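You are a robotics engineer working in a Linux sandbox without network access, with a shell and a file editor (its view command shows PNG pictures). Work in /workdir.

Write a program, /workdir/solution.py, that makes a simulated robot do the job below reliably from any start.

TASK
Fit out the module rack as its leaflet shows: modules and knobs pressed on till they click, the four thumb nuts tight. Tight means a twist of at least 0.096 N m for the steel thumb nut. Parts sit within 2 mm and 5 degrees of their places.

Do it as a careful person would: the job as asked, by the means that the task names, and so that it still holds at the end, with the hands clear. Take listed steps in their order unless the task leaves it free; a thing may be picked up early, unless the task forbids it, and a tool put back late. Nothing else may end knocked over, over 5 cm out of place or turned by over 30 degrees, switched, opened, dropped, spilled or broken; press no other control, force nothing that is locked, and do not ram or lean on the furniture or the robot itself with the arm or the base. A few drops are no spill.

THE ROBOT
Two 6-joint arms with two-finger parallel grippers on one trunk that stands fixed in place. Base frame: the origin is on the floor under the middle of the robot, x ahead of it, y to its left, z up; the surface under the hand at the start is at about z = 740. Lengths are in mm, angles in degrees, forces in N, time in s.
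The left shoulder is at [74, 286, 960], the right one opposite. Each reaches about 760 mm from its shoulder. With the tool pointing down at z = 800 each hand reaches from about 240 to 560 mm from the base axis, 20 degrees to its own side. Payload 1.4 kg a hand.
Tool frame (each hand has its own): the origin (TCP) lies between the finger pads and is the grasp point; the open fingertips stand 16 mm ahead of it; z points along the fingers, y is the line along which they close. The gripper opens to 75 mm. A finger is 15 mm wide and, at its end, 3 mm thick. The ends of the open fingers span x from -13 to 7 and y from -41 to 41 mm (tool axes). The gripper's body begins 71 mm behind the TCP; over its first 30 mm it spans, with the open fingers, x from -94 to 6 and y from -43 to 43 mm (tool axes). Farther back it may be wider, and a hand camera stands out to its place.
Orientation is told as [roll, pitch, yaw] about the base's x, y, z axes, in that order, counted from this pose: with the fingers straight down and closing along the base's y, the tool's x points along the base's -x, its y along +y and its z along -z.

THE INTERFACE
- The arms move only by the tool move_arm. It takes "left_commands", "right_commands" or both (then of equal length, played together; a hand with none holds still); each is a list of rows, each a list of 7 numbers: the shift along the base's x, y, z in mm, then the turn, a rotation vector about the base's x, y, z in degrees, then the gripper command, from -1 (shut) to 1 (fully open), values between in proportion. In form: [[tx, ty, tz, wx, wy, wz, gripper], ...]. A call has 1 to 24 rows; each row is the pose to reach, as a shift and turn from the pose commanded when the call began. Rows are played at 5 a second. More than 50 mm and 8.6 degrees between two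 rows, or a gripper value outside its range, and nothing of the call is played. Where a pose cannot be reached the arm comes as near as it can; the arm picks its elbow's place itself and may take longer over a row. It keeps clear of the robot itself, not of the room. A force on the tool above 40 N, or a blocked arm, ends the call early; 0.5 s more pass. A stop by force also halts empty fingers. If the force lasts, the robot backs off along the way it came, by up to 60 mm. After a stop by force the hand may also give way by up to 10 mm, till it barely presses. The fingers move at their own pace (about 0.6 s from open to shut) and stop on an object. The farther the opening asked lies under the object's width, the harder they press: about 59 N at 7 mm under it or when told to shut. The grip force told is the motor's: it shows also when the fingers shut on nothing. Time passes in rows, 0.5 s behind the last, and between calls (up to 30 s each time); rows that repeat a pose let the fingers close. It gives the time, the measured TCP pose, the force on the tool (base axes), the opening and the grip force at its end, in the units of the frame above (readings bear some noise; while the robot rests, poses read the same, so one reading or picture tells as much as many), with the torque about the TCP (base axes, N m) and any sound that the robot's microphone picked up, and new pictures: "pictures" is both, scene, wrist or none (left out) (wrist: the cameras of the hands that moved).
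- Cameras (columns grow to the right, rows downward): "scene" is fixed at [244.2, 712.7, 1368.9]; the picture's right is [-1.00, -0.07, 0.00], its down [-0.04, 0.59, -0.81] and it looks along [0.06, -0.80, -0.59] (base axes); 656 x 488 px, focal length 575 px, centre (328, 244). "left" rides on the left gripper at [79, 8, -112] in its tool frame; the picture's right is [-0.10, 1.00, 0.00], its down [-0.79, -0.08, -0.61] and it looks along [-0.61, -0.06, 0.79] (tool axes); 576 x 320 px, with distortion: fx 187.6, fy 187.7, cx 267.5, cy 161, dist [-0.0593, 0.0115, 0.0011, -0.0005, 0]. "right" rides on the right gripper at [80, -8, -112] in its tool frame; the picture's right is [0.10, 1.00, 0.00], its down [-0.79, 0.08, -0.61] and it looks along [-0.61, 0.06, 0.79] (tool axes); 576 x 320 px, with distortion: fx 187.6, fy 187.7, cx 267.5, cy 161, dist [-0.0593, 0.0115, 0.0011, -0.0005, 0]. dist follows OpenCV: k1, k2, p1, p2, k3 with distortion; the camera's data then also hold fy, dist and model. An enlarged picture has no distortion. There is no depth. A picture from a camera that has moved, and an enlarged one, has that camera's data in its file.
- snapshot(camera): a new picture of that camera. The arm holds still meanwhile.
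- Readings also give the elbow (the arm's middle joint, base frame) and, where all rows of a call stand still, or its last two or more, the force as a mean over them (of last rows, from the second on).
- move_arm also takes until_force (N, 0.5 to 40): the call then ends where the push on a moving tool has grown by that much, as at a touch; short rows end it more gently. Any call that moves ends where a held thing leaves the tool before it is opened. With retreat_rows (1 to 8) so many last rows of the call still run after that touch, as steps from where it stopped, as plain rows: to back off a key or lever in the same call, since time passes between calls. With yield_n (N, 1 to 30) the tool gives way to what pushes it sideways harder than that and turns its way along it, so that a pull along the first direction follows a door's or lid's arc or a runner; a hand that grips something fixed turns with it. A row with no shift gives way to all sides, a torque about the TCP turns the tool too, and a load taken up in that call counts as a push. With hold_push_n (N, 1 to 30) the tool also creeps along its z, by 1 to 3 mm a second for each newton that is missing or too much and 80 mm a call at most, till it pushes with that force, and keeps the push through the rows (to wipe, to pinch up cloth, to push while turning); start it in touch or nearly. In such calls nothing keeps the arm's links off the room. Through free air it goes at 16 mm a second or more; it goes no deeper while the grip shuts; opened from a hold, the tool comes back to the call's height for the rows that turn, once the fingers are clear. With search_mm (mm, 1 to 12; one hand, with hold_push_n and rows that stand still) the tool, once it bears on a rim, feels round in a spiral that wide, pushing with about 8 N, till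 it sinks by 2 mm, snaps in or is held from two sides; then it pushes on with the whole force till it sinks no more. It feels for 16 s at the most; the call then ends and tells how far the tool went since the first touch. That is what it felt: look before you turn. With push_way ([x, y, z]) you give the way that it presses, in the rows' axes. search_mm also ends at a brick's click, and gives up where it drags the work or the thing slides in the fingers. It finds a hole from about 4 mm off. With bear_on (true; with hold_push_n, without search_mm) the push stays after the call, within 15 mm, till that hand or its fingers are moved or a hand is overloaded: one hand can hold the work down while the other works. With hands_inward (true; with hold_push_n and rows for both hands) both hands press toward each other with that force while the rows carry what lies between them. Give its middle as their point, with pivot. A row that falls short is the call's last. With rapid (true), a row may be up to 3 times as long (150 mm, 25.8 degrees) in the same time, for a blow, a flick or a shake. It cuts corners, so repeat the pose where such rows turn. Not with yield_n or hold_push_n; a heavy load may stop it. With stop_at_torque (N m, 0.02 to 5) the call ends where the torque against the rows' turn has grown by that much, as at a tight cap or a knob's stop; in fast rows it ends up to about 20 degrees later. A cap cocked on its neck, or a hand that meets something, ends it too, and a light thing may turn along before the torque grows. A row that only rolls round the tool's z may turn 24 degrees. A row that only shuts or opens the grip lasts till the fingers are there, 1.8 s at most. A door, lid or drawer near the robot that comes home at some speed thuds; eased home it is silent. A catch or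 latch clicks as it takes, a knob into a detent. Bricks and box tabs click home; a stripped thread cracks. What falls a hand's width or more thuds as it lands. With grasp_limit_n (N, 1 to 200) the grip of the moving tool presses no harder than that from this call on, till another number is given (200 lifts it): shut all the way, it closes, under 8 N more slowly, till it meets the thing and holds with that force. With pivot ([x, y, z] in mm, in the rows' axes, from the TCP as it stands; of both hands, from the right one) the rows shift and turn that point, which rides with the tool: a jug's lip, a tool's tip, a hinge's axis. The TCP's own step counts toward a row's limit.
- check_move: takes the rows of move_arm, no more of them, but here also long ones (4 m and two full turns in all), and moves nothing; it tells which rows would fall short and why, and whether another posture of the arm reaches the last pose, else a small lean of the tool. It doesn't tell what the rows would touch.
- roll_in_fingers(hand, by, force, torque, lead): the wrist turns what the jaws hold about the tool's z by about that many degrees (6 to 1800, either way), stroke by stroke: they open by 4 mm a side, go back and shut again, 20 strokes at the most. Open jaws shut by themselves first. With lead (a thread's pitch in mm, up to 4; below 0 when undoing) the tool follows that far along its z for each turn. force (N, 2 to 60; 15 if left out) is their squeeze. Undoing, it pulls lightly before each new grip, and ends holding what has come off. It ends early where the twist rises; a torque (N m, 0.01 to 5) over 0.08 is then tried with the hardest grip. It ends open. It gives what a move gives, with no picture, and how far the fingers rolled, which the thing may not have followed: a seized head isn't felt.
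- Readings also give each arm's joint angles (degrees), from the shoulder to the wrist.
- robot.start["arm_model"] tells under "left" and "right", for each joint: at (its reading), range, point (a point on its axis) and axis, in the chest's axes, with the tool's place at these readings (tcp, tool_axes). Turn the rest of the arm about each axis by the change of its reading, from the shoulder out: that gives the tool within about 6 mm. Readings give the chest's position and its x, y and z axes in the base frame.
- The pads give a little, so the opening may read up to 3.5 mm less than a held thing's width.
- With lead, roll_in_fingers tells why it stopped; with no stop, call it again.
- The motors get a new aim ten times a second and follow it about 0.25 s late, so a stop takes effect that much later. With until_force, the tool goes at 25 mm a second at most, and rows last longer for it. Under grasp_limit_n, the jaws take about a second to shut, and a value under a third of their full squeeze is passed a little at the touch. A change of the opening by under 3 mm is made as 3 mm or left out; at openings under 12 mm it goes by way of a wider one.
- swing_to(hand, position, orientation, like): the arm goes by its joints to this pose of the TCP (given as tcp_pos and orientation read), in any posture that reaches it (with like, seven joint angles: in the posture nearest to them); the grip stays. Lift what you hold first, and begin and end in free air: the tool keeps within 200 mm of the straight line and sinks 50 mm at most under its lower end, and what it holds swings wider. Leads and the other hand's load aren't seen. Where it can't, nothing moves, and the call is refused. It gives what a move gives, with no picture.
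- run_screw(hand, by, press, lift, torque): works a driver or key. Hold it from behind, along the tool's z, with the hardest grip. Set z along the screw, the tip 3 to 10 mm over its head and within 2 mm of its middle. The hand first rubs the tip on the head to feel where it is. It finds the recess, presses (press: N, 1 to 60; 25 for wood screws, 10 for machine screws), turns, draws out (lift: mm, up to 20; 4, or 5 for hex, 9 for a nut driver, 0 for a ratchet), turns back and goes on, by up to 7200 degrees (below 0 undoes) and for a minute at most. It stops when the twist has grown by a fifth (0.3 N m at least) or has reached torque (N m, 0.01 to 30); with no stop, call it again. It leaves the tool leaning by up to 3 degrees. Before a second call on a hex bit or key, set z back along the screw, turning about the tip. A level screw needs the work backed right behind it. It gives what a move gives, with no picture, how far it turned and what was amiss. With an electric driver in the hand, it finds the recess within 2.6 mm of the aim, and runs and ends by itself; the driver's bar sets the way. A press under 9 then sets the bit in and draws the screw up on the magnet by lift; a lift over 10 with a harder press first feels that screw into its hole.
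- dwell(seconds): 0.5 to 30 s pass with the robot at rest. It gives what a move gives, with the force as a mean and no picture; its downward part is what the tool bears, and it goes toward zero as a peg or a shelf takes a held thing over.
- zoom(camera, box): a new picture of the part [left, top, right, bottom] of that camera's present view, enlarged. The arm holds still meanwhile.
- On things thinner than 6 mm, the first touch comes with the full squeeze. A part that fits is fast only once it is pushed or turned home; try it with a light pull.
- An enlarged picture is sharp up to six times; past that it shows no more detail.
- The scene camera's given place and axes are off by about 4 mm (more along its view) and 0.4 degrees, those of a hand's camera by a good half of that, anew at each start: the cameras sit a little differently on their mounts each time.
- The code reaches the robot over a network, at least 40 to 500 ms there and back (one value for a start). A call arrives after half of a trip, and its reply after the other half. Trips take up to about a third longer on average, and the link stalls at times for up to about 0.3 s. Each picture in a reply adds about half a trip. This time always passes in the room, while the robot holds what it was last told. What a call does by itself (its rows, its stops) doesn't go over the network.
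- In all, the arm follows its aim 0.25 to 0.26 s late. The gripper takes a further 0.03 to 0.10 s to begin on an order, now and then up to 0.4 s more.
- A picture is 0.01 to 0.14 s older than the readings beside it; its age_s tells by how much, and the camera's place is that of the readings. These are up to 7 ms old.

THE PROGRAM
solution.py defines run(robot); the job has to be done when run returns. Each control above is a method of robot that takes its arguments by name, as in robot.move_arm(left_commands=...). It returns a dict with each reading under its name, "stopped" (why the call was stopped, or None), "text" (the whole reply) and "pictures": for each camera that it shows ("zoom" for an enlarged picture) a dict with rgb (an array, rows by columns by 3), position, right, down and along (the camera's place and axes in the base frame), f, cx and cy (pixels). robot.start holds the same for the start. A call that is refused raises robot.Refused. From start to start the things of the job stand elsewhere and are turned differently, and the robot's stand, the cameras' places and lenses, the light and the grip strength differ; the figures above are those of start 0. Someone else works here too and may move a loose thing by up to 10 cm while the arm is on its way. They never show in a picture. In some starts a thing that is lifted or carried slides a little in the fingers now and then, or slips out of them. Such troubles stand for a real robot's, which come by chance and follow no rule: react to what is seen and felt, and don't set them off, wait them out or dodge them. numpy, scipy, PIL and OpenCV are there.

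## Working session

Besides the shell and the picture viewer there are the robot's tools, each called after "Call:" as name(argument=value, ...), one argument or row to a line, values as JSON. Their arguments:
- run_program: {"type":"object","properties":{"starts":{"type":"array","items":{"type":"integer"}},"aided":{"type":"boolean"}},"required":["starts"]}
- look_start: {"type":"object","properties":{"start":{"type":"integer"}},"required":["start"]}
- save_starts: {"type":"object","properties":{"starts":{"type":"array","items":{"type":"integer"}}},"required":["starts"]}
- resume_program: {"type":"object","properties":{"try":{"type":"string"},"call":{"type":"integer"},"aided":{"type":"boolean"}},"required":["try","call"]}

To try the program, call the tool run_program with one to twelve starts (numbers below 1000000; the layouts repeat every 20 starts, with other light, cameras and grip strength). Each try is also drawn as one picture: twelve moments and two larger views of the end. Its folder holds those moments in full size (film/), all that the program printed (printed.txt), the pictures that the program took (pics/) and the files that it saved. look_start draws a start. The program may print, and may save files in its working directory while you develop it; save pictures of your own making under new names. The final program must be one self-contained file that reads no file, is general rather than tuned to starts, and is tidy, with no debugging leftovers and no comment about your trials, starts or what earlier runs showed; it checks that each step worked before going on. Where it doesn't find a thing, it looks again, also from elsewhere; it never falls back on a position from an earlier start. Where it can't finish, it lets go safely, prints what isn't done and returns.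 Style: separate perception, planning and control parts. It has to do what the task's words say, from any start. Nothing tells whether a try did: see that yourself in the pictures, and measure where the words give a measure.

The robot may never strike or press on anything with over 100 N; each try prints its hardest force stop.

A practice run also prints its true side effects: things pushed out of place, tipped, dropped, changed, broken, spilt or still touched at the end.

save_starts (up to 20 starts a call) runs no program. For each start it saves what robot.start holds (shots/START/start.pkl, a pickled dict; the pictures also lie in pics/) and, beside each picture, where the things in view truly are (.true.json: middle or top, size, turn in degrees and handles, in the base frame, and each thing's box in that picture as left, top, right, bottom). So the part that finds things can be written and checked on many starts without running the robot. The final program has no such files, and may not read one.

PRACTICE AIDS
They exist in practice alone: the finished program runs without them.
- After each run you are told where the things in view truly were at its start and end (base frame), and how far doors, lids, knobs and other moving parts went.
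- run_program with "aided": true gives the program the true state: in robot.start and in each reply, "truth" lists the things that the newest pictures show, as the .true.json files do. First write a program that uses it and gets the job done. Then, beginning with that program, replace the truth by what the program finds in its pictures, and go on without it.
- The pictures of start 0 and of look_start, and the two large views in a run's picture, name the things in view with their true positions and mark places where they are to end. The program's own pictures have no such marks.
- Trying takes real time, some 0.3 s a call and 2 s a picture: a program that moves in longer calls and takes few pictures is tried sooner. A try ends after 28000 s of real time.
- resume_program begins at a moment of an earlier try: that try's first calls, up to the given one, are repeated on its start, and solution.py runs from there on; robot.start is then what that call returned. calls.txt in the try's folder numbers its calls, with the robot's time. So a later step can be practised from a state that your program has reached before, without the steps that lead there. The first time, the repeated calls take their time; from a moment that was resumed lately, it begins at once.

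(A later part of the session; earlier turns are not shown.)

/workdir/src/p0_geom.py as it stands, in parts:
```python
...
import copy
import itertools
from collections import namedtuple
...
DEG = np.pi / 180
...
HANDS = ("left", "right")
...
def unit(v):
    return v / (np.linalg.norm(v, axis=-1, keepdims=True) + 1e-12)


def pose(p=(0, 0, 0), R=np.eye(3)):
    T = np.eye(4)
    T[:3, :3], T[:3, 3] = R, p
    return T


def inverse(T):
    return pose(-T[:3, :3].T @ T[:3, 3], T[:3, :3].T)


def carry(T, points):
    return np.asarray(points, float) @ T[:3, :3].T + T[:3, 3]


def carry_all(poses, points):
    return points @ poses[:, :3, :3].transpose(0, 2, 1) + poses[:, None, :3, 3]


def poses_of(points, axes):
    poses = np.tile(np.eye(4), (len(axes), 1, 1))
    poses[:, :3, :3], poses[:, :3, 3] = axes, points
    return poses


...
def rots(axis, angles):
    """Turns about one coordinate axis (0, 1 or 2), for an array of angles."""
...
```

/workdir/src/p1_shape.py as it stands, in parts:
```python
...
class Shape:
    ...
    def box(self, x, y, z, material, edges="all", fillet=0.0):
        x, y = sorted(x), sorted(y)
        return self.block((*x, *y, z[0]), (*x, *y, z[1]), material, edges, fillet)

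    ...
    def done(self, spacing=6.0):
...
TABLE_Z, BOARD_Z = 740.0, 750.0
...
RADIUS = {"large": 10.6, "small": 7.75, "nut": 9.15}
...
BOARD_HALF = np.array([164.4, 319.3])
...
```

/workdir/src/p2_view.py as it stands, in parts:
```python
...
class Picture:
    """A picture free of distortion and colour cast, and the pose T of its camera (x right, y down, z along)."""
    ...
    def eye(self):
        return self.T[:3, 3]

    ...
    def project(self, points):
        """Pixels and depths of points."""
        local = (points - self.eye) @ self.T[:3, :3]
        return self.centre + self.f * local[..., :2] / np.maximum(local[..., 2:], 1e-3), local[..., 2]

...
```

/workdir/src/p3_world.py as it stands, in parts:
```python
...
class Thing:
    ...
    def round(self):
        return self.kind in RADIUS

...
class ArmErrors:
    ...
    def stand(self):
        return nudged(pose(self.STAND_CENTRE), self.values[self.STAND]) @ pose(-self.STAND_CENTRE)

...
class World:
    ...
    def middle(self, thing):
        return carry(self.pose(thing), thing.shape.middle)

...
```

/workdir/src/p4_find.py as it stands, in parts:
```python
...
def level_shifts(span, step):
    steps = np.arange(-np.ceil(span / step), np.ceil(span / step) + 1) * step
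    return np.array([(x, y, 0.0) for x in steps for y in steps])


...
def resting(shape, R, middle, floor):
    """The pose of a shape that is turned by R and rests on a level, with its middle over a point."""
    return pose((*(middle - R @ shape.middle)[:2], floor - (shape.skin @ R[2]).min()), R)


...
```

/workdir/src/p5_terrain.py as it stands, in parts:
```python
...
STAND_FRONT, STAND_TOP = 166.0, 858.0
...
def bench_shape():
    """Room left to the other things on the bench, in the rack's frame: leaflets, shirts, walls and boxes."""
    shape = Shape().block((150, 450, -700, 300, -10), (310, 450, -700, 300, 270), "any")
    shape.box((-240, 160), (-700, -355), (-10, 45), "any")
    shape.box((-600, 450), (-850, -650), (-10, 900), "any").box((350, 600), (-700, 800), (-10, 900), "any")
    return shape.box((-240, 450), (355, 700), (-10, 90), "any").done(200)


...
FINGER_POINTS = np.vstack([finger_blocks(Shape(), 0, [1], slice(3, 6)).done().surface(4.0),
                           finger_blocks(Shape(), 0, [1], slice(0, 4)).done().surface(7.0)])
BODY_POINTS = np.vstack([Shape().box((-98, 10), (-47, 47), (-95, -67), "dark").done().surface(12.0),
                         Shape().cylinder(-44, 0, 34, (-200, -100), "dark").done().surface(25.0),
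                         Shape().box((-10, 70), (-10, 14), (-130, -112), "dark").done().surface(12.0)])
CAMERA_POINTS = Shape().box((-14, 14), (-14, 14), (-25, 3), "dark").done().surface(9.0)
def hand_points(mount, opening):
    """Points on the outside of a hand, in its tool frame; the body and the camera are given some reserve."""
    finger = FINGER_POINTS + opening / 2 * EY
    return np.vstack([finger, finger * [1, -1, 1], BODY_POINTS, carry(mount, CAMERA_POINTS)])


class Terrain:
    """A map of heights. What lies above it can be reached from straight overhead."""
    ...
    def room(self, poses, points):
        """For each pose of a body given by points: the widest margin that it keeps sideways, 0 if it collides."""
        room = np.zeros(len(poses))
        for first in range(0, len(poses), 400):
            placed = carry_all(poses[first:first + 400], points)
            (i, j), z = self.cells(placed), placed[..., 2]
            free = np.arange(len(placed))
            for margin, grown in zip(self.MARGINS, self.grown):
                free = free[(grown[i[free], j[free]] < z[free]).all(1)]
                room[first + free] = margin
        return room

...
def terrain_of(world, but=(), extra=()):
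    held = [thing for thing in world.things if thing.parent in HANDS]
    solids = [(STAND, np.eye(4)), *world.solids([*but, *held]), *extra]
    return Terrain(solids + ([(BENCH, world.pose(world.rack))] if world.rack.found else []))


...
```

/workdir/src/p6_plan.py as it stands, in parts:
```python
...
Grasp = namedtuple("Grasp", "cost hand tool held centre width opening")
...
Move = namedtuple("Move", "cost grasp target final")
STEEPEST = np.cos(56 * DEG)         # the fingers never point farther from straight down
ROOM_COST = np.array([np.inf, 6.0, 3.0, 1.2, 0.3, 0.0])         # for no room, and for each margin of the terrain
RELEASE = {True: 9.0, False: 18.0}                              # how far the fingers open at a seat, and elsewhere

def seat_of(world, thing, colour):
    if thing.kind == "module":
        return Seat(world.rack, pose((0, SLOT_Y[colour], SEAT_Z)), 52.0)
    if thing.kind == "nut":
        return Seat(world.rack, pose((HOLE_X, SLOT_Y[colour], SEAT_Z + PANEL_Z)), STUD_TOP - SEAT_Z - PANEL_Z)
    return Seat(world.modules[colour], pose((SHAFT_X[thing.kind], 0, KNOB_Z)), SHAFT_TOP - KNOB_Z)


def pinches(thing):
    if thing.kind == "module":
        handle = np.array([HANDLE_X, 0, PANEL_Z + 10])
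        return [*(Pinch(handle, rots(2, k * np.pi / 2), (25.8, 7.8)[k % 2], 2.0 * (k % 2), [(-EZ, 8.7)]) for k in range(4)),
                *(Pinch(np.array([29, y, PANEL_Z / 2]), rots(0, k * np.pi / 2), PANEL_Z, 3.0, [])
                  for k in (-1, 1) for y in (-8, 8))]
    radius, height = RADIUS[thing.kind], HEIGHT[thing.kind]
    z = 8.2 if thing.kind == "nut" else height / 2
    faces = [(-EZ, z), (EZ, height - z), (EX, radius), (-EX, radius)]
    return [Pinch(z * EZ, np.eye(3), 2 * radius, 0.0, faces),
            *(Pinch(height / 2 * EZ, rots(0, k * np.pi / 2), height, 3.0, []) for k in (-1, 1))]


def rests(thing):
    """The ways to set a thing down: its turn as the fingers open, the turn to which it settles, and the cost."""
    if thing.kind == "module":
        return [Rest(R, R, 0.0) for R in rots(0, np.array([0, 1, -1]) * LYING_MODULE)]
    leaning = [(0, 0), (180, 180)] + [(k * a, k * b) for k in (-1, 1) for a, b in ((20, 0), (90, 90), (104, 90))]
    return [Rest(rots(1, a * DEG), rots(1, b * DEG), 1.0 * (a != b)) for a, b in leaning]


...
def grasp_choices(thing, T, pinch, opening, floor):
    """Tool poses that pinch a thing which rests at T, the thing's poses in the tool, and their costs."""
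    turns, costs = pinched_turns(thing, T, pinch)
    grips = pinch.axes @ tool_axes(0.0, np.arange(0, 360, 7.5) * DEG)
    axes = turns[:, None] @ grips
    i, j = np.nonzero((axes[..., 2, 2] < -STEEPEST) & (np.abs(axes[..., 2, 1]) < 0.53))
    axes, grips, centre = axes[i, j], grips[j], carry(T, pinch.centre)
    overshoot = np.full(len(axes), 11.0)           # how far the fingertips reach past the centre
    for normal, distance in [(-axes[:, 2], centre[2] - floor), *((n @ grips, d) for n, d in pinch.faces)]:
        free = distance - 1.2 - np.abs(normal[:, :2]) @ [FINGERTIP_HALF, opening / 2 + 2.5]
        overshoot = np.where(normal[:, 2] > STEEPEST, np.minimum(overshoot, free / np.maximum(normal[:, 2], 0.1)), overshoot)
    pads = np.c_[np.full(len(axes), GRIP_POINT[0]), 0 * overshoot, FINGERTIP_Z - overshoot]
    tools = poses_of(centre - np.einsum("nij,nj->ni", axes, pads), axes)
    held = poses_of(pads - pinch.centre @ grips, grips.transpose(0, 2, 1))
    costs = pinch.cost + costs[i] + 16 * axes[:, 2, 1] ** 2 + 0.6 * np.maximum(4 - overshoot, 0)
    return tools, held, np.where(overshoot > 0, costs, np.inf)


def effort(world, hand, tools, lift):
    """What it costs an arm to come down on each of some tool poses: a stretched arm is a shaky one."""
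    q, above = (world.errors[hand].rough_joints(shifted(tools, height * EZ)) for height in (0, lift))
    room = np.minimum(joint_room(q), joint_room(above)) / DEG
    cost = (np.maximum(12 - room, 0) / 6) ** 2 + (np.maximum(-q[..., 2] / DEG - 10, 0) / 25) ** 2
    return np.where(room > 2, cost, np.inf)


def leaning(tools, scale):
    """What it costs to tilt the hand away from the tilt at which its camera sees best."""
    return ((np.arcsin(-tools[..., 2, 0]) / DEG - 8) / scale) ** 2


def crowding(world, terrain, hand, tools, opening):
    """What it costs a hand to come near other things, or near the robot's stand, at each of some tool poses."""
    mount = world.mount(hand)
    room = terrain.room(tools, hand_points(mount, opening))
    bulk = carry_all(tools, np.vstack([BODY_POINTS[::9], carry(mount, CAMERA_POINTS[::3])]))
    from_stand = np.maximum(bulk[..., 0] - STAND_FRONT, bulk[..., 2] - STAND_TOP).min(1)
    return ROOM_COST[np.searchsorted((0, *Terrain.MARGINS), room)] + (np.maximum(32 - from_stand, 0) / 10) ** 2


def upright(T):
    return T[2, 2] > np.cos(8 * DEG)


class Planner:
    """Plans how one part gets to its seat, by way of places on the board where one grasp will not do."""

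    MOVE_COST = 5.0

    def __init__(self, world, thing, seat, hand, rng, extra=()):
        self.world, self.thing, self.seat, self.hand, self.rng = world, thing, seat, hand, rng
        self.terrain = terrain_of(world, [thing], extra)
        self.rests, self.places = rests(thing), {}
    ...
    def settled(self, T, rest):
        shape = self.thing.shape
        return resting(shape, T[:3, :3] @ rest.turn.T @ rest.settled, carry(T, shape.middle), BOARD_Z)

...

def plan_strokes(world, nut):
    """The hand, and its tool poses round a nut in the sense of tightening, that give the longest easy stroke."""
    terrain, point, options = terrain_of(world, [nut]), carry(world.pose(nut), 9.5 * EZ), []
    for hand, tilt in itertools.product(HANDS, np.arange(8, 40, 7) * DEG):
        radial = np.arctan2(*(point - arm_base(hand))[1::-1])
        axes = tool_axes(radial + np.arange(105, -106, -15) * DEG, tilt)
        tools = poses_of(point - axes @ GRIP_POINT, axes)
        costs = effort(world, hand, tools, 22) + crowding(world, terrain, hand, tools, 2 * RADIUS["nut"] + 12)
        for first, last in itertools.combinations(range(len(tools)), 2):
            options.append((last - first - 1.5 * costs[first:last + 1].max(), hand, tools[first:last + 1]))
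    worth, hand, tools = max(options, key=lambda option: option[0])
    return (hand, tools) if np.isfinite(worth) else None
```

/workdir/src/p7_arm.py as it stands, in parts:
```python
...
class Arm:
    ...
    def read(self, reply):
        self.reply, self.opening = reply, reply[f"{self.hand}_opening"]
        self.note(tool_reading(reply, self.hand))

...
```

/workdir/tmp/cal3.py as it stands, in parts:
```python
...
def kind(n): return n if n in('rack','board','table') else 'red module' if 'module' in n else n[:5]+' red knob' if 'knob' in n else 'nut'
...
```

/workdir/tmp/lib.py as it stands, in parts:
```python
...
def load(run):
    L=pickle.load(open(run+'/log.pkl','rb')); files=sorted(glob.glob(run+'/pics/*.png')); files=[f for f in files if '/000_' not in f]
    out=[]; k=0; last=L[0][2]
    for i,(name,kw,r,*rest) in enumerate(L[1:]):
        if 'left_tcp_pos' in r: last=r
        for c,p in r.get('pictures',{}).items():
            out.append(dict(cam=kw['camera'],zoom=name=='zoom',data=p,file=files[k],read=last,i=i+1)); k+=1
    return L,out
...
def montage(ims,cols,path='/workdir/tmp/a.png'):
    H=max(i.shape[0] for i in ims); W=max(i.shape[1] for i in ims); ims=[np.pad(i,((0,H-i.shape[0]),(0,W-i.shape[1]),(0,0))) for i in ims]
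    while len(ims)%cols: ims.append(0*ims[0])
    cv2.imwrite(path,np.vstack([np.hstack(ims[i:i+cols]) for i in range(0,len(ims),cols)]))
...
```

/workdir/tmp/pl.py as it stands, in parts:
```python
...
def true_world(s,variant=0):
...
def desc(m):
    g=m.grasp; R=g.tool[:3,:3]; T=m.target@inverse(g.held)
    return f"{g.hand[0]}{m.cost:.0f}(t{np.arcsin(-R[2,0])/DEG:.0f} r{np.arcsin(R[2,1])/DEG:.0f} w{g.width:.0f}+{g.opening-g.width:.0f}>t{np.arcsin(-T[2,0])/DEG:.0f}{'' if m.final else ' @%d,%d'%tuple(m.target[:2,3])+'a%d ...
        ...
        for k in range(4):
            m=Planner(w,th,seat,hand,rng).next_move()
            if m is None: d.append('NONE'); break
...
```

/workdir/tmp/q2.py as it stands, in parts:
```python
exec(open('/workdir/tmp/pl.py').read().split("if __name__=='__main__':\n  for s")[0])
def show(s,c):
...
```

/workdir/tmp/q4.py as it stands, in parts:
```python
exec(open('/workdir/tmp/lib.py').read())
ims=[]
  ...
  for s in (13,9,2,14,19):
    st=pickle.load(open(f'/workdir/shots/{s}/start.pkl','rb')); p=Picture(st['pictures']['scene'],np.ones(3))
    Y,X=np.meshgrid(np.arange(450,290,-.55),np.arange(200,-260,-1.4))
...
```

View /workdir/tmp/a.png

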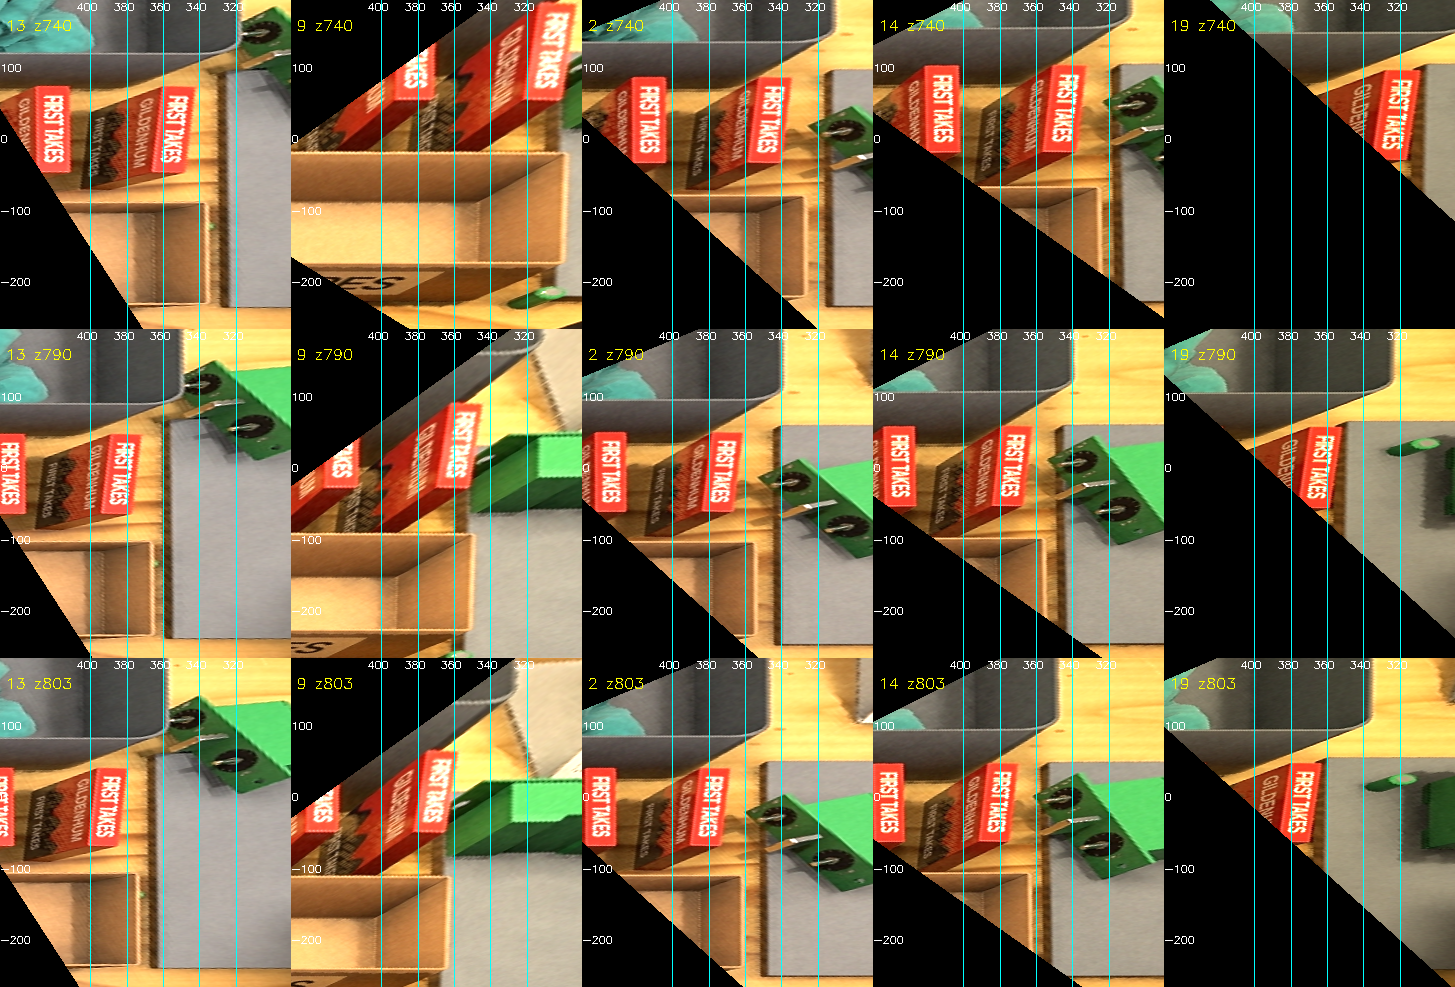

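```bash
cd /workdir && export OPENBLAS_NUM_THREADS=1 && python3 - <<'E'
p='src/p5_terrain.py'; s=open(p).read()
s=s.replace('''    shape.box((-240, 160), (-700, -355), (-10, 45), "any")
''','''    shape.box((-245, 160), (-700, -355), (-10, 32), "any").box((-240, -100), (357, 700), (-10, 42), "any")
''')
s=s.replace('''    return shape.box((-240, 450), (355, 700), (-10, 90), "any").done(200)''','''    return shape.box((-100, 70), (372, 700), (-10, 57), "any").box((70, 450), (355, 700), (-10, 68), "any").done(200)''')
s=s.replace('''            free = np.arange(len(placed))
            for margin, grown in zip(self.MARGINS, self.grown):
                free = free[(grown[i[free], j[free]] < z[free]).all(1)]
                room[first + free] = margin
''','''            body, point = np.nonzero(self.grown[-1][i, j] >= z)
            i, j, z, kept = i[body, point], j[body, point], z[body, point], room[first:first + 400]
            kept[:] = self.MARGINS[-1]
            for narrower, grown in reversed(list(zip((0, *self.MARGINS), self.grown))):
                kept[body[grown[i, j] >= z]] = narrower
''')
open(p,'w').write(s)
p='src/p6_plan.py'; s=open(p).read()
a=s.index('class Planner:'); b=s.index('def plan_strokes')
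s=s[:a]+'''def leaders(costs, groups, count):
    """The numbers of the few cheapest entries of each group."""
    order = np.lexsort((costs, groups))
    rank = np.arange(len(order)) - np.searchsorted(groups[order], groups[order])
    return order[(rank < count) & np.isfinite(costs[order])]


class Planner:
    """Plans how one part gets to its seat, by way of places on the board where one grasp will not do."""

    MOVE_COST = 5.0

    def __init__(self, world, thing, seat, hand, but=(), extra=()):
        self.world, self.thing, self.seat, self.hand = world, thing, seat, hand
        self.terrain, self.rests = terrain_of(world, [thing, *but], extra), rests(thing)
        self.rng = np.random.default_rng(len(thing.misses))
        aloft = [] if thing.round else [pose((400, 0, 1000), rest.turn) for rest in self.rests]
        self.own = [(T, Terrain([(thing.shape, T)])) for T in aloft]
        self.grasps, self.free_places, self.onward = (functools.lru_cache(None)(method) for method in
                                                      (self.grasps, self.free_places, self.onward))

    def suited(self, grasps, turn):
        """Those grasps in which the thing can be taken up or set down when it is turned so."""
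        ups = [grasp.held[:3, :3] @ turn[2] for grasp in grasps]
        grasps = [grasp for grasp, up in zip(grasps, ups) if up[2] < -STEEPEST and abs(up[1]) < 0.1]
        for aloft, own in self.own:
            if aloft[2, :3] @ turn[2] > 0.9:
                grasps = [grasp for grasp in grasps if own.room(aloft @ inverse(grasp.held)[None],
                                                                hand_points(self.world.mounts[self.hand], grasp.opening))]
        return grasps

    def grasps(self, hand):
        """For each way to hold the thing, the hand's best grasp on it where it lies."""
        world, thing, T, found = self.world, self.thing, self.world.pose(self.thing), []
        floors = np.unique(world.floor(world.middle(thing) + level_shifts(20, 20)))
        for pinch, spare, floor in itertools.product(pinches(thing), (16, 9), floors):
            opening = pinch.width + spare
            tools, held, costs, ways = grasp_choices(thing, T, pinch, opening, floor)
            costs = costs + effort(world, hand, tools, 26) + leaning(tools, 35) + 1.5 * (spare < 10) + 0.7 * (hand != self.hand)
            for axes in thing.misses:
                costs += 5 * np.exp(2 * ((tools[:, :3, :3] * axes).sum((1, 2)) - 3))
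            best = leaders(crowded(costs, world, self.terrain, hand, tools, opening, ROUGH), ways, 6)
            costs = crowded(costs[best], world, self.terrain, hand, tools[best], opening)
            found += [Grasp(costs[k], hand, tools[best[k]], held[best[k]], pinch.centre, pinch.width, opening)
                      for k in leaders(costs, ways[best], 1)]
        found.sort(key=lambda grasp: grasp.cost)
        return found if thing.round else self.suited(found, T[:3, :3])

    def plain_grasps(self, hand, turn):
        """Some grasps on the thing wherever it rests on the board, turned so."""
        T, found = resting(self.thing.shape, turn, np.zeros(3), 0.0), []
        for pinch in pinches(self.thing):
            tools, _, costs, _ = grasp_choices(self.thing, T, pinch, pinch.width + 16, 0.0)
            found += [Grasp(cost, hand, tool, inverse(tool) @ T, pinch.centre, pinch.width, pinch.width + 16)
                      for cost, tool in zip(costs, tools) if cost < pinch.cost + 1.5]
        return self.suited([found[k] for k in self.rng.permutation(len(found))[:90]], turn)

    def free_places(self, k):
        """Random poses on the board in which the thing may be set down in its k-th way, and their costs."""
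        world, shape, terrain = self.world, self.thing.shape, self.terrain
        T = resting(shape, self.rests[k].turn, np.zeros(3), 0.0)
        outline = np.unique(np.round(carry(T, shape.skin)[:, :2] / 5), axis=0) * 5
        footprint = np.c_[outline, np.full(len(outline), 2.0)]
        spots = carry(world.pose(world.board), self.rng.uniform(-1, 1, (1000 if self.thing.round else 12000, 3)) * [*BOARD_HALF, 0])
        frames = poses_of(spots, rots(2, self.rng.uniform(0, 2 * np.pi, len(spots))))
        support = footprint * [[2.2, 2.2, 1], [0.6, 0.8, 1]][not self.thing.round]
        frames = frames[(world.floor(carry_all(frames, support[::ROUGH // 2])) == BOARD_Z).all(1)]
        frames = frames[terrain.room(frames, footprint[::ROUGH]) >= 7]
        frames = frames[terrain.room(frames, footprint) >= 7][:250]
        tight = sum(terrain.room(frames, footprint + spare * unit(footprint * [1, 1, 0])) < 10 for spare in (0, 10, 22))
        far = np.linalg.norm(frames[:, :2, 3] - world.pose(world.rack)[:2, 3], axis=1)
        return frames @ T, self.rests[k].cost + 0.8 * tight + far / 300

    def goals(self, stops):
        """Where the next move may lead with so many stops to make: turn, poses, and the cost from there on."""
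        if stops == 0:
            spins = np.arange(0, 360, 15) * DEG if self.thing.round else np.zeros(1)
            yield np.eye(3), self.world.pose(self.seat.base) @ self.seat.local @ poses_of(0.0, rots(2, spins)), 0 * spins
        for k, rest in enumerate(self.rests) if stops else ():
            if upright(rest.settled) == (stops == 1) and rest.settled[2, 2] > -0.5:
                targets, costs = self.free_places(k)
                yield rest.turn, targets, costs + self.MOVE_COST + self.onward(k, stops - 1)

    def onward(self, k, stops):
        """The cost of the way to the seat, with so many more stops, from each free place of the k-th kind."""
        rest, targets = self.rests[k], self.free_places(k)[0]
        starts = targets @ inverse(resting(self.thing.shape, rest.turn, np.zeros(3), 0.0))
        starts = starts @ resting(self.thing.shape, rest.settled, np.zeros(3), 0.0)
        best = np.full(len(starts), np.inf)
        for hand in HANDS:
            plain = self.plain_grasps(hand, rest.settled)
            for turn, targets, costs in self.goals(stops):
                grasps = self.suited(plain, turn)
                if grasps and len(targets) and len(starts):
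                    ahead = self.holding(grasps, targets, costs[:, None], stops == 0, ROUGH).min(0)
                    ahead += [grasp.cost for grasp in grasps]
                    best = np.minimum(best, self.holding(grasps, starts, ahead, False, ROUGH).min(1))
        return best

    def holding(self, grasps, targets, costs, final, stride=1):
        """Adds to some costs what it takes to hold the thing at each target (rows) in each grasp (columns)."""
        world, hand = self.world, grasps[0].hand
        tools = targets[:, None] @ np.linalg.inv([grasp.held for grasp in grasps])
        costs = costs + leaning(tools, 15 if final else 35) + effort(world, hand, tools, self.seat.entry + 14 if final else 26)
        if final and self.thing.kind == "nut":
            turned = targets[:, None] @ pose(R=rots(2, -75 * DEG)) @ np.linalg.inv(targets[:, None]) @ tools
            costs += np.minimum(effort(world, hand, turned, 0), 4)
        widths = np.array([grasp.width for grasp in grasps])
        for width in np.unique(widths):
            same = widths == width
            costs[:, same] = crowded(costs[:, same], world, self.terrain, hand, tools[:, same], width + RELEASE[final], stride)
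        return costs

    def best_move(self, choices, goals, final):
        """The cheapest move to any of the goals, with a grasp out of one of the lists."""
        moves, start = [], self.world.pose(self.thing)[:3, 3]
        for turn, targets, costs in goals:
            for grasps in filter(None, (self.suited(grasps, turn)[:40] for grasps in choices)):
                costs_ = (costs + np.linalg.norm(targets[:, :3, 3] - start, axis=1) / 250)[:, None] + [g.cost for g in grasps]
                rough = self.holding(grasps, targets, costs_, final, ROUGH)
                for g, grasp in enumerate(grasps):
                    best = np.argsort(rough[:, g])[:6]
                    exact = self.holding([grasp], targets[best], costs_[best, g:g + 1], final)[:, 0]
                    moves += [Move(cost, grasp, targets[t], final) for cost, t in zip(exact, best) if np.isfinite(cost)]
        return min(moves, key=lambda move: move.cost, default=None)

    def next_move(self):
        """The first move of the best way to the seat; its cost is that of the whole way."""
        choices, best = [self.grasps(hand) for hand in HANDS], None
        for stops in range(0 if upright(self.world.pose(self.thing)) else 1, 4) if any(choices) else ():
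            if best is None or best.cost > (stops + 1.5) * self.MOVE_COST + 3 * stops:
                move = self.best_move(choices, self.goals(stops), stops == 0)
                best = move if move and (best is None or move.cost < best.cost) else best
        return best

    def aside(self, grasps=None):
        """The best move to any free place, with one of the given grasps or of all."""
        goals = ((rest.turn, *self.free_places(k), 4 * (1 - rest.settled[2, 2])) for k, rest in enumerate(self.rests))
        return self.best_move([grasps] if grasps else [self.grasps(hand) for hand in HANDS],
                              ((turn, targets, costs + lying) for turn, targets, costs, lying in goals), False)


'''+s[b:]
s=s.replace('''    return tools, held, np.where(overshoot > 0, costs, np.inf)''','''    return tools, held, np.where(overshoot > 0, costs, np.inf), j''')
s=s.replace('''    """Tool poses that pinch a thing which rests at T, the thing's poses in the tool, and their costs."""''','''    """Tool poses that pinch a thing which rests at T, its poses in the tool, the costs, and a number for each way to hold it."""''')
a=s.index('def crowding'); b=s.index('def upright')
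s=s[:a]+'''def crowded(costs, world, terrain, hand, tools, opening, stride=1):
    """Adds to the costs of some tool poses what it costs the hand to come near other things or the robot's stand."""
    mount, possible = world.mount(hand), np.isfinite(costs)
    room = terrain.room(tools[possible], hand_points(mount, opening)[::stride])
    bulk = carry_all(tools[possible], np.vstack([BODY_POINTS[::9], carry(mount, CAMERA_POINTS[::3])])[::min(stride, 4)])
    from_stand = np.maximum(bulk[..., 0] - STAND_FRONT, bulk[..., 2] - STAND_TOP).min(1)
    costs = costs.copy()
    costs[possible] += ROOM_COST[np.searchsorted((0, *Terrain.MARGINS), room)] + (np.maximum(32 - from_stand, 0) / 10) ** 2
    return costs


'''+s[b:]
s=s.replace("costs = effort(world, hand, tools, 22) + crowding(world, terrain, hand, tools, 2 * RADIUS[\"nut\"] + 12)","costs = crowded(effort(world, hand, tools, 22), world, terrain, hand, tools, 2 * RADIUS[\"nut\"] + 12)")
s=s.replace("RELEASE = {","ROUGH = 11                                                      # a rough check takes one in so many points\nRELEASE = {")
s=s.replace("PANEL_Z, 3.0, [])\n                  for k in (-1, 1) for y in (-8, 8))]","PANEL_Z, 2 + abs(y) / 8, [])\n                  for k in (-1, 1) for y in (-17, -8, 8, 17))]")
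open(p,'w').write(s)
p='src/p0_geom.py'; s=open(p).read(); s=s.replace("import itertools","import functools\nimport itertools"); open(p,'w').write(s)
p='tmp/pl.py'; s=open(p).read(); s=s.replace("Planner(w,th,seat,hand,rng)","Planner(w,th,seat,hand)"); open(p,'w').write(s)
E
python3 -c "
exec(open('tmp/lib.py').read()); print(len(FINGER_POINTS),len(BODY_POINTS),len(CAMERA_POINTS))"
(python3 tmp/pl.py 0 0 2 3 4 6 7 8 > tmp/o1.txt 2>&1 & python3 tmp/pl.py 0 12 13 14 15 16 18 19 > tmp/o2.txt 2>&1; wait); cat tmp/o1.txt tmp/o2.txt
```

```text
776 482 98
0 (411, -30) moves 18 cpu 10
    red module[ 383 -290  770]: r20(t2 r-0 w8+16>t2 @413,-257a88) r14(t35 r0 w8+16>t-52 @451,-279a0) r2(t15 r0 w26+16>t15)
    green module[455 242 770]: l16(t35 r0 w8+16>t-52 @393,215a0) l5(t22 r0 w26+16>t22)
    green small knob[170 267 748]: NONE
2 (461, 120) moves 18 cpu 12
    red module[ 471 -125  786]: l8(t38 r0 w26+16>t38)
    yellow module[461 -35 770]: r15(t43 r0 w8+16>t-45 @278,-112a0) l3(t7 r0 w26+16>t7)
    green module[432 410 770]: l13(t35 r0 w8+16>t-52 @431,376a0) l3(t15 r0 w26+16>t15)
    thumb nut[577  18 749]: r26(t25 r15 w18+16>t23 @449,-35a90) r9(t45 r-0 w18+16>t-25 @392,-50a20) l2(t15 r0 w18+16>t15)
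    red small knob:unknown
    blue small knob:unknown
3 (411, 70) moves 20 cpu 11
    red module[ 473 -200  770]: r21(t2 r-0 w8+16>t2 @413,-157a88) r13(t43 r0 w8+16>t-45 @253,-52a0) l2(t7 r0 w26+16>t7)
    green module[304 323 770]: l22(t7 r-2 w53+16>t7 @335,334a88) l13(t35 r0 w8+16>t-52 @327,331a0) l3(t15 r0 w26+16>t15)
4 (561, 20) moves 20 cpu 10
    red module[ 571 -225  786]: r13(t52 r0 w26+16>t52)
    green module[518 259 770]: l26(t7 r-2 w53+16>t7 @488,260a88) r19(t50 r0 w8+16>t-38 @438,-274a0) r6(t30 r0 w26+16>t30)
    thumb nut[ 647 -104  756]: r10(t45 r0 w18+16>t45) strokes 9
    green large knob[ 326 -129  753]: l10(t-1 r17 w21+16>t30 @381,-99a0) r3(t22 r0 w21+16>t22)
    blue small knob[ 320 -240  748]: r17(t-22 r-0 w16+16>t48 @362,-182a20) l8(t38 r-0 w16+16>t38)
    green small knob[339 139 758]: r8(t38 r0 w16+16>t38)
6 (461, 20) moves 21 cpu 10
    red module[ 399 -254  770]: r21(t2 r-0 w8+16>t2 @389,-278a88) r14(t43 r0 w8+16>t-45 @349,119a0) l1(t15 r0 w26+16>t15)
    blue module[469 216 770]: l14(t50 r0 w8+16>t-38 @521,239a0) l3(t15 r0 w26+16>t15)
    green module[357 290 770]: l21(t2 r-0 w8+16>t2 @352,265a88) r15(t50 r0 w8+16>t-38 @433,-204a0) r2(t15 r0 w26+16>t15)
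7 (511, 20) moves 21 cpu 11
    red module[ 492 -220  770]: r18(t43 r0 w8+16>t-45 @328,-212a0) l8(t30 r0 w8+16>t30)
    blue module[554 176 770]: l26(t2 r-0 w8+16>t2 @339,138a88) l14(t43 r0 w8+16>t-45 @342,182a0) l4(t22 r0 w26+16>t22)
    green module[438 280 770]: l18(t35 r0 w8+16>t-52 @359,188a0) l7(t38 r0 w26+16>t38)
    blue large knob[638  50 751]: NONE
    green large knob[275 -46 753]: l10(t-7 r0 w21+16>t-25 @343,-76a20) r2(t15 r0 w21+16>t15)
    blue small knob[276 -84 748]: l21(t-0 r-12 w16+16>t-0 @306,-56a0) l4(t30 r0 w16+16>t30)
8 (461, 120) moves 20 cpu 9
    red module[ 471 -125  786]: l8(t38 r0 w26+16>t38)
    yellow module[390 -53 770]: r22(t7 r2 w53+16>t7 @392,-107a88) r13(t-35 r-0 w8+16>t52 @391,-30a0) l3(t15 r0 w26+16>t15)
    green module[400 373 770]: l21(t2 r-0 w8+16>t2 @523,265a88) l13(t-43 r-0 w8+16>t45 @483,312a0) l3(t15 r0 w26+16>t15)
12 (511, -30) moves 19 cpu 10
    red module[ 601 -302  770]: r17(t43 r0 w8+16>t-45 @348,-93a0) l4(t22 r0 w26+16>t22)
    yellow module[ 538 -166  770]: r30(t22 r2 w53+9>t22 @371,-164a88) r14(t-35 r-0 w8+16>t52 @390,-153a0) r3(t22 r0 w26+16>t22)
    green module[525 250 770]: l23(t7 r-2 w53+16>t7 @487,244a88) r15(t50 r0 w8+16>t-38 @331,-149a0) r3(t15 r0 w26+16>t15)
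    thumb nut[614  47 756]: NONE
    yellow large knob:unknown
13 (511, 20) moves 21 cpu 14
    red module[ 521 -225  786]: r10(t45 r0 w26+16>t45)
    yellow module[ 543 -127  770]: r16(t-35 r-0 w8+16>t52 @545,-178a0) r5(t30 r0 w26+16>t30)
    green module[619 301 770]: l17(t55 r0 w8+16>t-30 @327,94a0) r4(t22 r0 w26+16>t22)
    thumb nut[627 -15 749]: NONE
    blue small knob[265 -48 748]: l20(t-7 r0 w16+16>t-8 @353,-15a90) l14(t30 r0 w16+16>t-40 @342,75a20) l4(t30 r0 w16+16>t30)
    green small knob[397 361 748]: l18(t-0 r0 w16+16>t-0 @457,306a90) l12(t-22 r0 w16+16>t48 @386,120a20) r5(t30 r-0 w16+16>t30)
14 (511, 70) moves 17 cpu 8
    red module[ 521 -175  786]: r14(t52 r0 w26+16>t52)
    blue module[549 234 770]: l23(t15 r-2 w53+16>t15 @434,297a88) l13(t-35 r-0 w8+16>t52 @426,277a0) l3(t15 r0 w26+16>t15)
    green module[503 364 770]: l17(t35 r0 w8+16>t-52 @481,326a0) l5(t30 r0 w26+16>t30)
    thumb nut:unknown
    thumb nut[643 -72 746]: NONE
15 (461, 20) moves 21 cpu 11
    red module[ 522 -229  770]: r22(t15 r2 w53+16>t15 @467,-289a88) r14(t43 r0 w8+16>t-45 @281,-136a0) l3(t15 r0 w26+16>t15)
    blue module[435 164 770]: l21(t50 r0 w8+9>t-38 @291,291a0) l3(t15 r0 w26+16>t15)
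    green module[478 304 770]: l16(t35 r0 w8+16>t-52 @377,281a0) l5(t22 r0 w26+16>t22)
    thumb nut[592  -7 746]: NONE
    red large knob[560 -66 758]: r8(t22 r12 w21+16>t22)
    green small knob[216 199 748]: l19(t-22 r-0 w16+16>t-22 @320,146a90) l10(t-22 r0 w16+16>t48 @293,118a20) r3(t22 r-0 w16+16>t22)
16 (461, -30) moves 21 cpu 11
    red module[ 471 -317  770]: r15(t35 r0 w8+16>t-52 @504,-312a0) r3(t22 r0 w26+16>t22)
    blue module[506 141 770]: l23(t2 r-0 w8+16>t2 @301,287a88) l16(t-35 r-0 w8+16>t52 @368,166a0) l3(t22 r0 w26+16>t22)
    green module[456 219 770]: l21(t2 r-0 w8+16>t2 @468,245a88) r15(t50 r0 w8+16>t-38 @495,-228a0) r2(t15 r0 w26+16>t15)
    thumb nut[564 -33 756]: r9(t15 r12 w18+16>t15)
18 (511, 70) moves 21 cpu 10
    red module[ 613 -158  769]: r15(t52 r0 w8+16>t-38 @351,-24a0) l2(t15 r0 w26+16>t15)
    blue module[498 217 770]: l14(t43 r0 w8+16>t-45 @426,277a0) l3(t15 r0 w26+16>t15)
    yellow module[503 -91 770]: r24(t22 r2 w53+16>t22 @510,-174a88) r16(t50 r0 w8+16>t-38 @351,-24a0) l4(t22 r0 w26+16>t22)
    green module[537 338 770]: l17(t35 r0 w8+16>t-52 @481,326a0) l5(t30 r0 w26+16>t30)
    thumb nut[614 132 756]: l12(t22 r-12 w18+16>t22)
19 (461, -80) moves 17 cpu 7
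    red module[ 535 -364  770]: r15(t35 r0 w8+16>t-52 @504,-362a0) r2(t15 r0 w26+16>t15)
    green module[471 165 786]: l12(t45 r0 w26+16>t45)
    thumb nut[557 -14 756]: r14(t15 r12 w18+16>t15)
    green small knob[519 209 758]: l10(t38 r0 w16+16>t38)
```

```bash
cd /workdir && export OPENBLAS_NUM_THREADS=1 && ls runs; cat > tmp/q3.py <<'E'
exec(open('/workdir/tmp/lib.py').read())
ims=[]
for s in map(int,sys.argv[1:]):
    st=pickle.load(open(f'/workdir/shots/{s}/start.pkl','rb')); p=Picture(st['pictures']['scene'],np.ones(3))
    im=cv2.resize(np.clip(255*(p.image[:,:,::-1]/200)**.55,0,255).astype(np.uint8),None,fx=1.2,fy=1.2,interpolation=cv2.INTER_CUBIC)
    c=np.array([[162,y,z] for z in (855,740) for y in (432,-432)])
    px=((p.project(c)[0]+.5)*1.2).astype(int)
    for a,b in ((0,1),(2,3),(0,2),(1,3)): cv2.line(im,tuple(px[a]),tuple(px[b]),(0,255,0),1,cv2.LINE_AA)
    cv2.putText(im,f'{s} {p.eye.round()}',(5,20),0,.7,(0,255,255),2); ims.append(im)
montage(ims,2)
E
python3 tmp/q3.py 0 9 7 3; python3 -c "
import pickle
for s in range(20): print(s,pickle.load(open(f'/workdir/shots/{s}/start.pkl','rb'))['pictures']['scene']['position'],end='; ')"
```

```text
002_start1
003_start4
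004_start1
005_start10
005_start12
005_start17
005_start7
006_start1
006_start17
006_start21
007_start0
007_start12
008_start1
009_start1
009_start11
010_start1
011_start1
012_start1
013_start1
014_start1
015_start1
016_start1
017_start1
018_start1
019_start1
0 [ 244.2  712.7 1368.9]; 1 [  16.3  724.8 1358.4]; 2 [  55.3  822.1 1421.7]; 3 [  18.6    5.1 1486. ]; 4 [ 157.2  631.  1430.5]; 5 [  80.8  704.8 1339.5]; 6 [ 215.3   87.2 1798.5]; 7 [ 194.4 -553.7 1503.1]; 8 [ 143.1 -101.7 1713.8]; 9 [ -72.5  717.7 1130.6]; 10 [ 232.6  300.8 1790.2]; 11 [ 127.6  547.1 1417.5]; 12 [ 137.9 -213.1 1788.9]; 13 [ 239.4  760.6 1409.6]; 14 [  54.   781.5 1375.9]; 15 [  95.3  728.8 1414.5]; 16 [ 205.8 -523.5 1628.1]; 17 [ -25.7  739.1 1073.2]; 18 [  21.9  691.4 1464.1]; 19 [ 147.9  691.1 1275.1]; 
```

View /workdir/tmp/a.png

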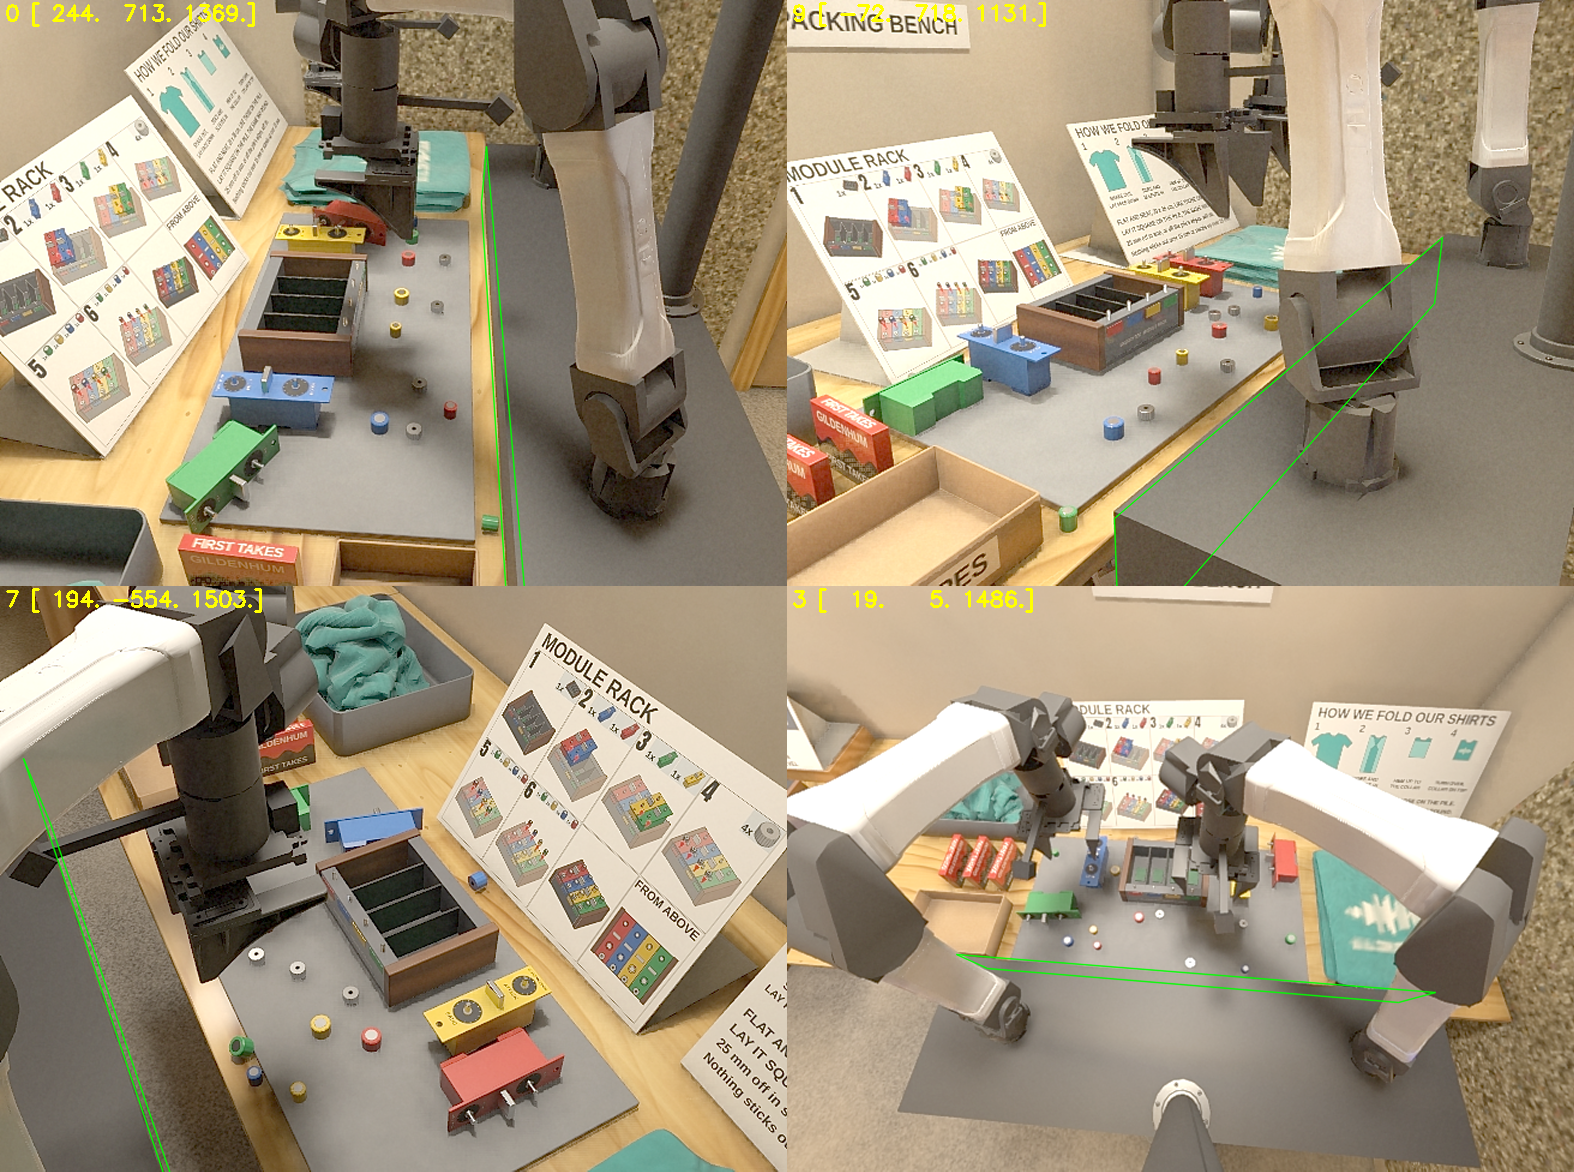

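```bash
cd /workdir && export OPENBLAS_NUM_THREADS=1 && cat > tmp/q2.py <<'E'
exec(open('/workdir/tmp/pl.py').read().split("if __name__=='__main__':\n  for s")[0])
for s in map(int,sys.argv[1:]):
  for v in (0,1):
    w=true_world(s,v); full=[(m.shape,w.pose(w.rack)@seat_of(w,m,c).local) for c,m in w.modules.items()]
    for th in w.nuts+w.knobs:
        if not th.found: continue
        if w.middle(th)[0]<RACKS[s][0]+60 and not (w.middle(th)[0]>RACKS[s][0]-110 and abs(w.middle(th)[1]-RACKS[s][1])<130): continue
        if v and upright(w.pose(th)): continue
        seat=seat_of(w,th,th.colour or 'red'); c=lambda P: min([g.cost for h in HANDS for g in P.grasps(h)],default=99)
        P=Planner(w,th,seat,'left'); a,b=c(P),c(Planner(w,th,seat,'left',w.modules.values(),full))
        m=P.aside() if b>a+2 else None
        print(s,v,th,(w.middle(th)-[*RACKS[s],0]).round(),'a%.0f'%(np.arccos(w.pose(th)[2,2])/DEG),'now %.1f later %.1f'%(a,b),desc(m) if m else '')
E
(python3 tmp/q2.py 0 1 2 3 4 5 6 7 8 9 > tmp/o1.txt 2>&1 & python3 tmp/q2.py 10 11 12 13 14 15 16 17 18 19 > tmp/o2.txt 2>&1; wait); cat tmp/o1.txt tmp/o2.txt
```

```text
1 0 thumb nut [-41. 123. 756.] a0 now 3.2 later 0.2 
1 0 thumb nut [-103.  -45.  756.] a0 now 0.2 later 0.2 
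1 0 yellow small knob [ -42. -122.  758.] a0 now 3.9 later 0.9 
2 0 thumb nut [ 116. -102.  749.] a90 now 9.0 later 10.8 
2 0 blue large knob [-104.  124.  758.] a0 now 0.0 later 0.0 
2 0 green small knob [ 94. 231. 758.] a0 now 0.2 later 0.2 
2 1 thumb nut [ 116. -102.  749.] a90 now 99.0 later 99.0 
3 0 thumb nut [102.  90. 756.] a0 now 0.0 later 0.0 
3 0 thumb nut [-97.   7. 756.] a0 now 0.6 later 0.6 
3 0 red large knob [-108.   53.  758.] a0 now 0.4 later 0.4 
3 0 yellow large knob [  7. 126. 758.] a0 now 99.0 later 0.0 
4 0 thumb nut [  86. -124.  756.] a0 now 99.0 later 3.0 
4 0 thumb nut [  27. -125.  756.] a0 now 99.0 later 2.3 
4 0 yellow small knob [-108.   25.  758.] a0 now 0.0 later 0.2 
5 0 thumb nut [-107.   -4.  756.] a0 now 0.2 later 0.2 
5 0 red large knob [-107.   66.  758.] a0 now 0.2 later 0.2 
5 0 red small knob [-69. 121. 758.] a0 now 2.7 later 0.2 
6 0 thumb nut [104. -92. 756.] a0 now 3.2 later 3.2 
6 0 thumb nut [   9. -121.  756.] a0 now 3.9 later 0.9 
6 0 red small knob [-102.  -70.  758.] a0 now 0.2 later 0.2 
6 0 green small knob [ 98. 288. 758.] a0 now 0.2 later 0.2 
7 0 thumb nut [-108.   87.  756.] a0 now 0.0 later 0.2 
7 0 thumb nut [-102.  -63.  756.] a0 now 0.2 later 0.2 
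7 0 red large knob [-108. -127.  758.] a0 now 0.4 later 0.4 
7 0 blue large knob [127.  30. 751.] a90 now 99.0 later 99.0 
7 1 blue large knob [127.  30. 751.] a90 now 99.0 later 99.0 
8 0 thumb nut [-54. 127. 756.] a0 now 4.7 later 0.0 
8 0 thumb nut [  63. -165.  756.] a0 now 1.0 later 1.0 
9 0 green large knob [ 104. -217.  758.] a0 now 4.1 later 1.3 
10 0 thumb nut [-41. 124. 756.] a0 now 7.6 later 0.5 
11 0 thumb nut [100. 106. 756.] a0 now 8.1 later 3.3 
11 0 yellow large knob [-104. -128.  758.] a0 now 0.7 later 0.7 
12 0 thumb nut [103.  77. 756.] a0 now 99.0 later 99.0 
12 0 red small knob [-108.   45.  758.] a0 now 0.0 later 0.2 
13 0 thumb nut [116. -35. 749.] a90 now 99.0 later 99.0 
13 0 red small knob [-103.  -14.  758.] a0 now 0.1 later 0.1 
13 0 yellow small knob [-109.   65.  758.] a0 now 0.1 later 0.1 
13 1 thumb nut [116. -35. 749.] a90 now 99.0 later 99.0 
14 0 thumb nut [ 132. -142.  746.] a180 now 99.0 later 99.0 
14 1 thumb nut [ 132. -142.  746.] a180 now 99.0 later 99.0 
15 0 thumb nut [131. -27. 746.] a180 now 99.0 later 99.0 
15 0 red large knob [ 99. -86. 758.] a0 now 5.7 later 5.7 
15 1 thumb nut [131. -27. 746.] a180 now 99.0 later 99.0 
16 0 thumb nut [103.  -3. 756.] a0 now 4.6 later 8.6 r6(t22 r0 w18+16>t22 @347,76a0)
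17 0 red small knob [-65. 120. 758.] a0 now 4.4 later 0.2 
18 0 thumb nut [103.  62. 756.] a0 now 6.9 later 10.2 l9(t22 r0 w18+16>t22 @440,280a0)
19 0 thumb nut [  7. 123. 756.] a0 now 3.2 later 0.3 
19 0 thumb nut [ 96.  66. 756.] a0 now 12.9 later 12.9 
19 0 red small knob [-105.   67.  758.] a0 now 0.1 later 0.1 
```

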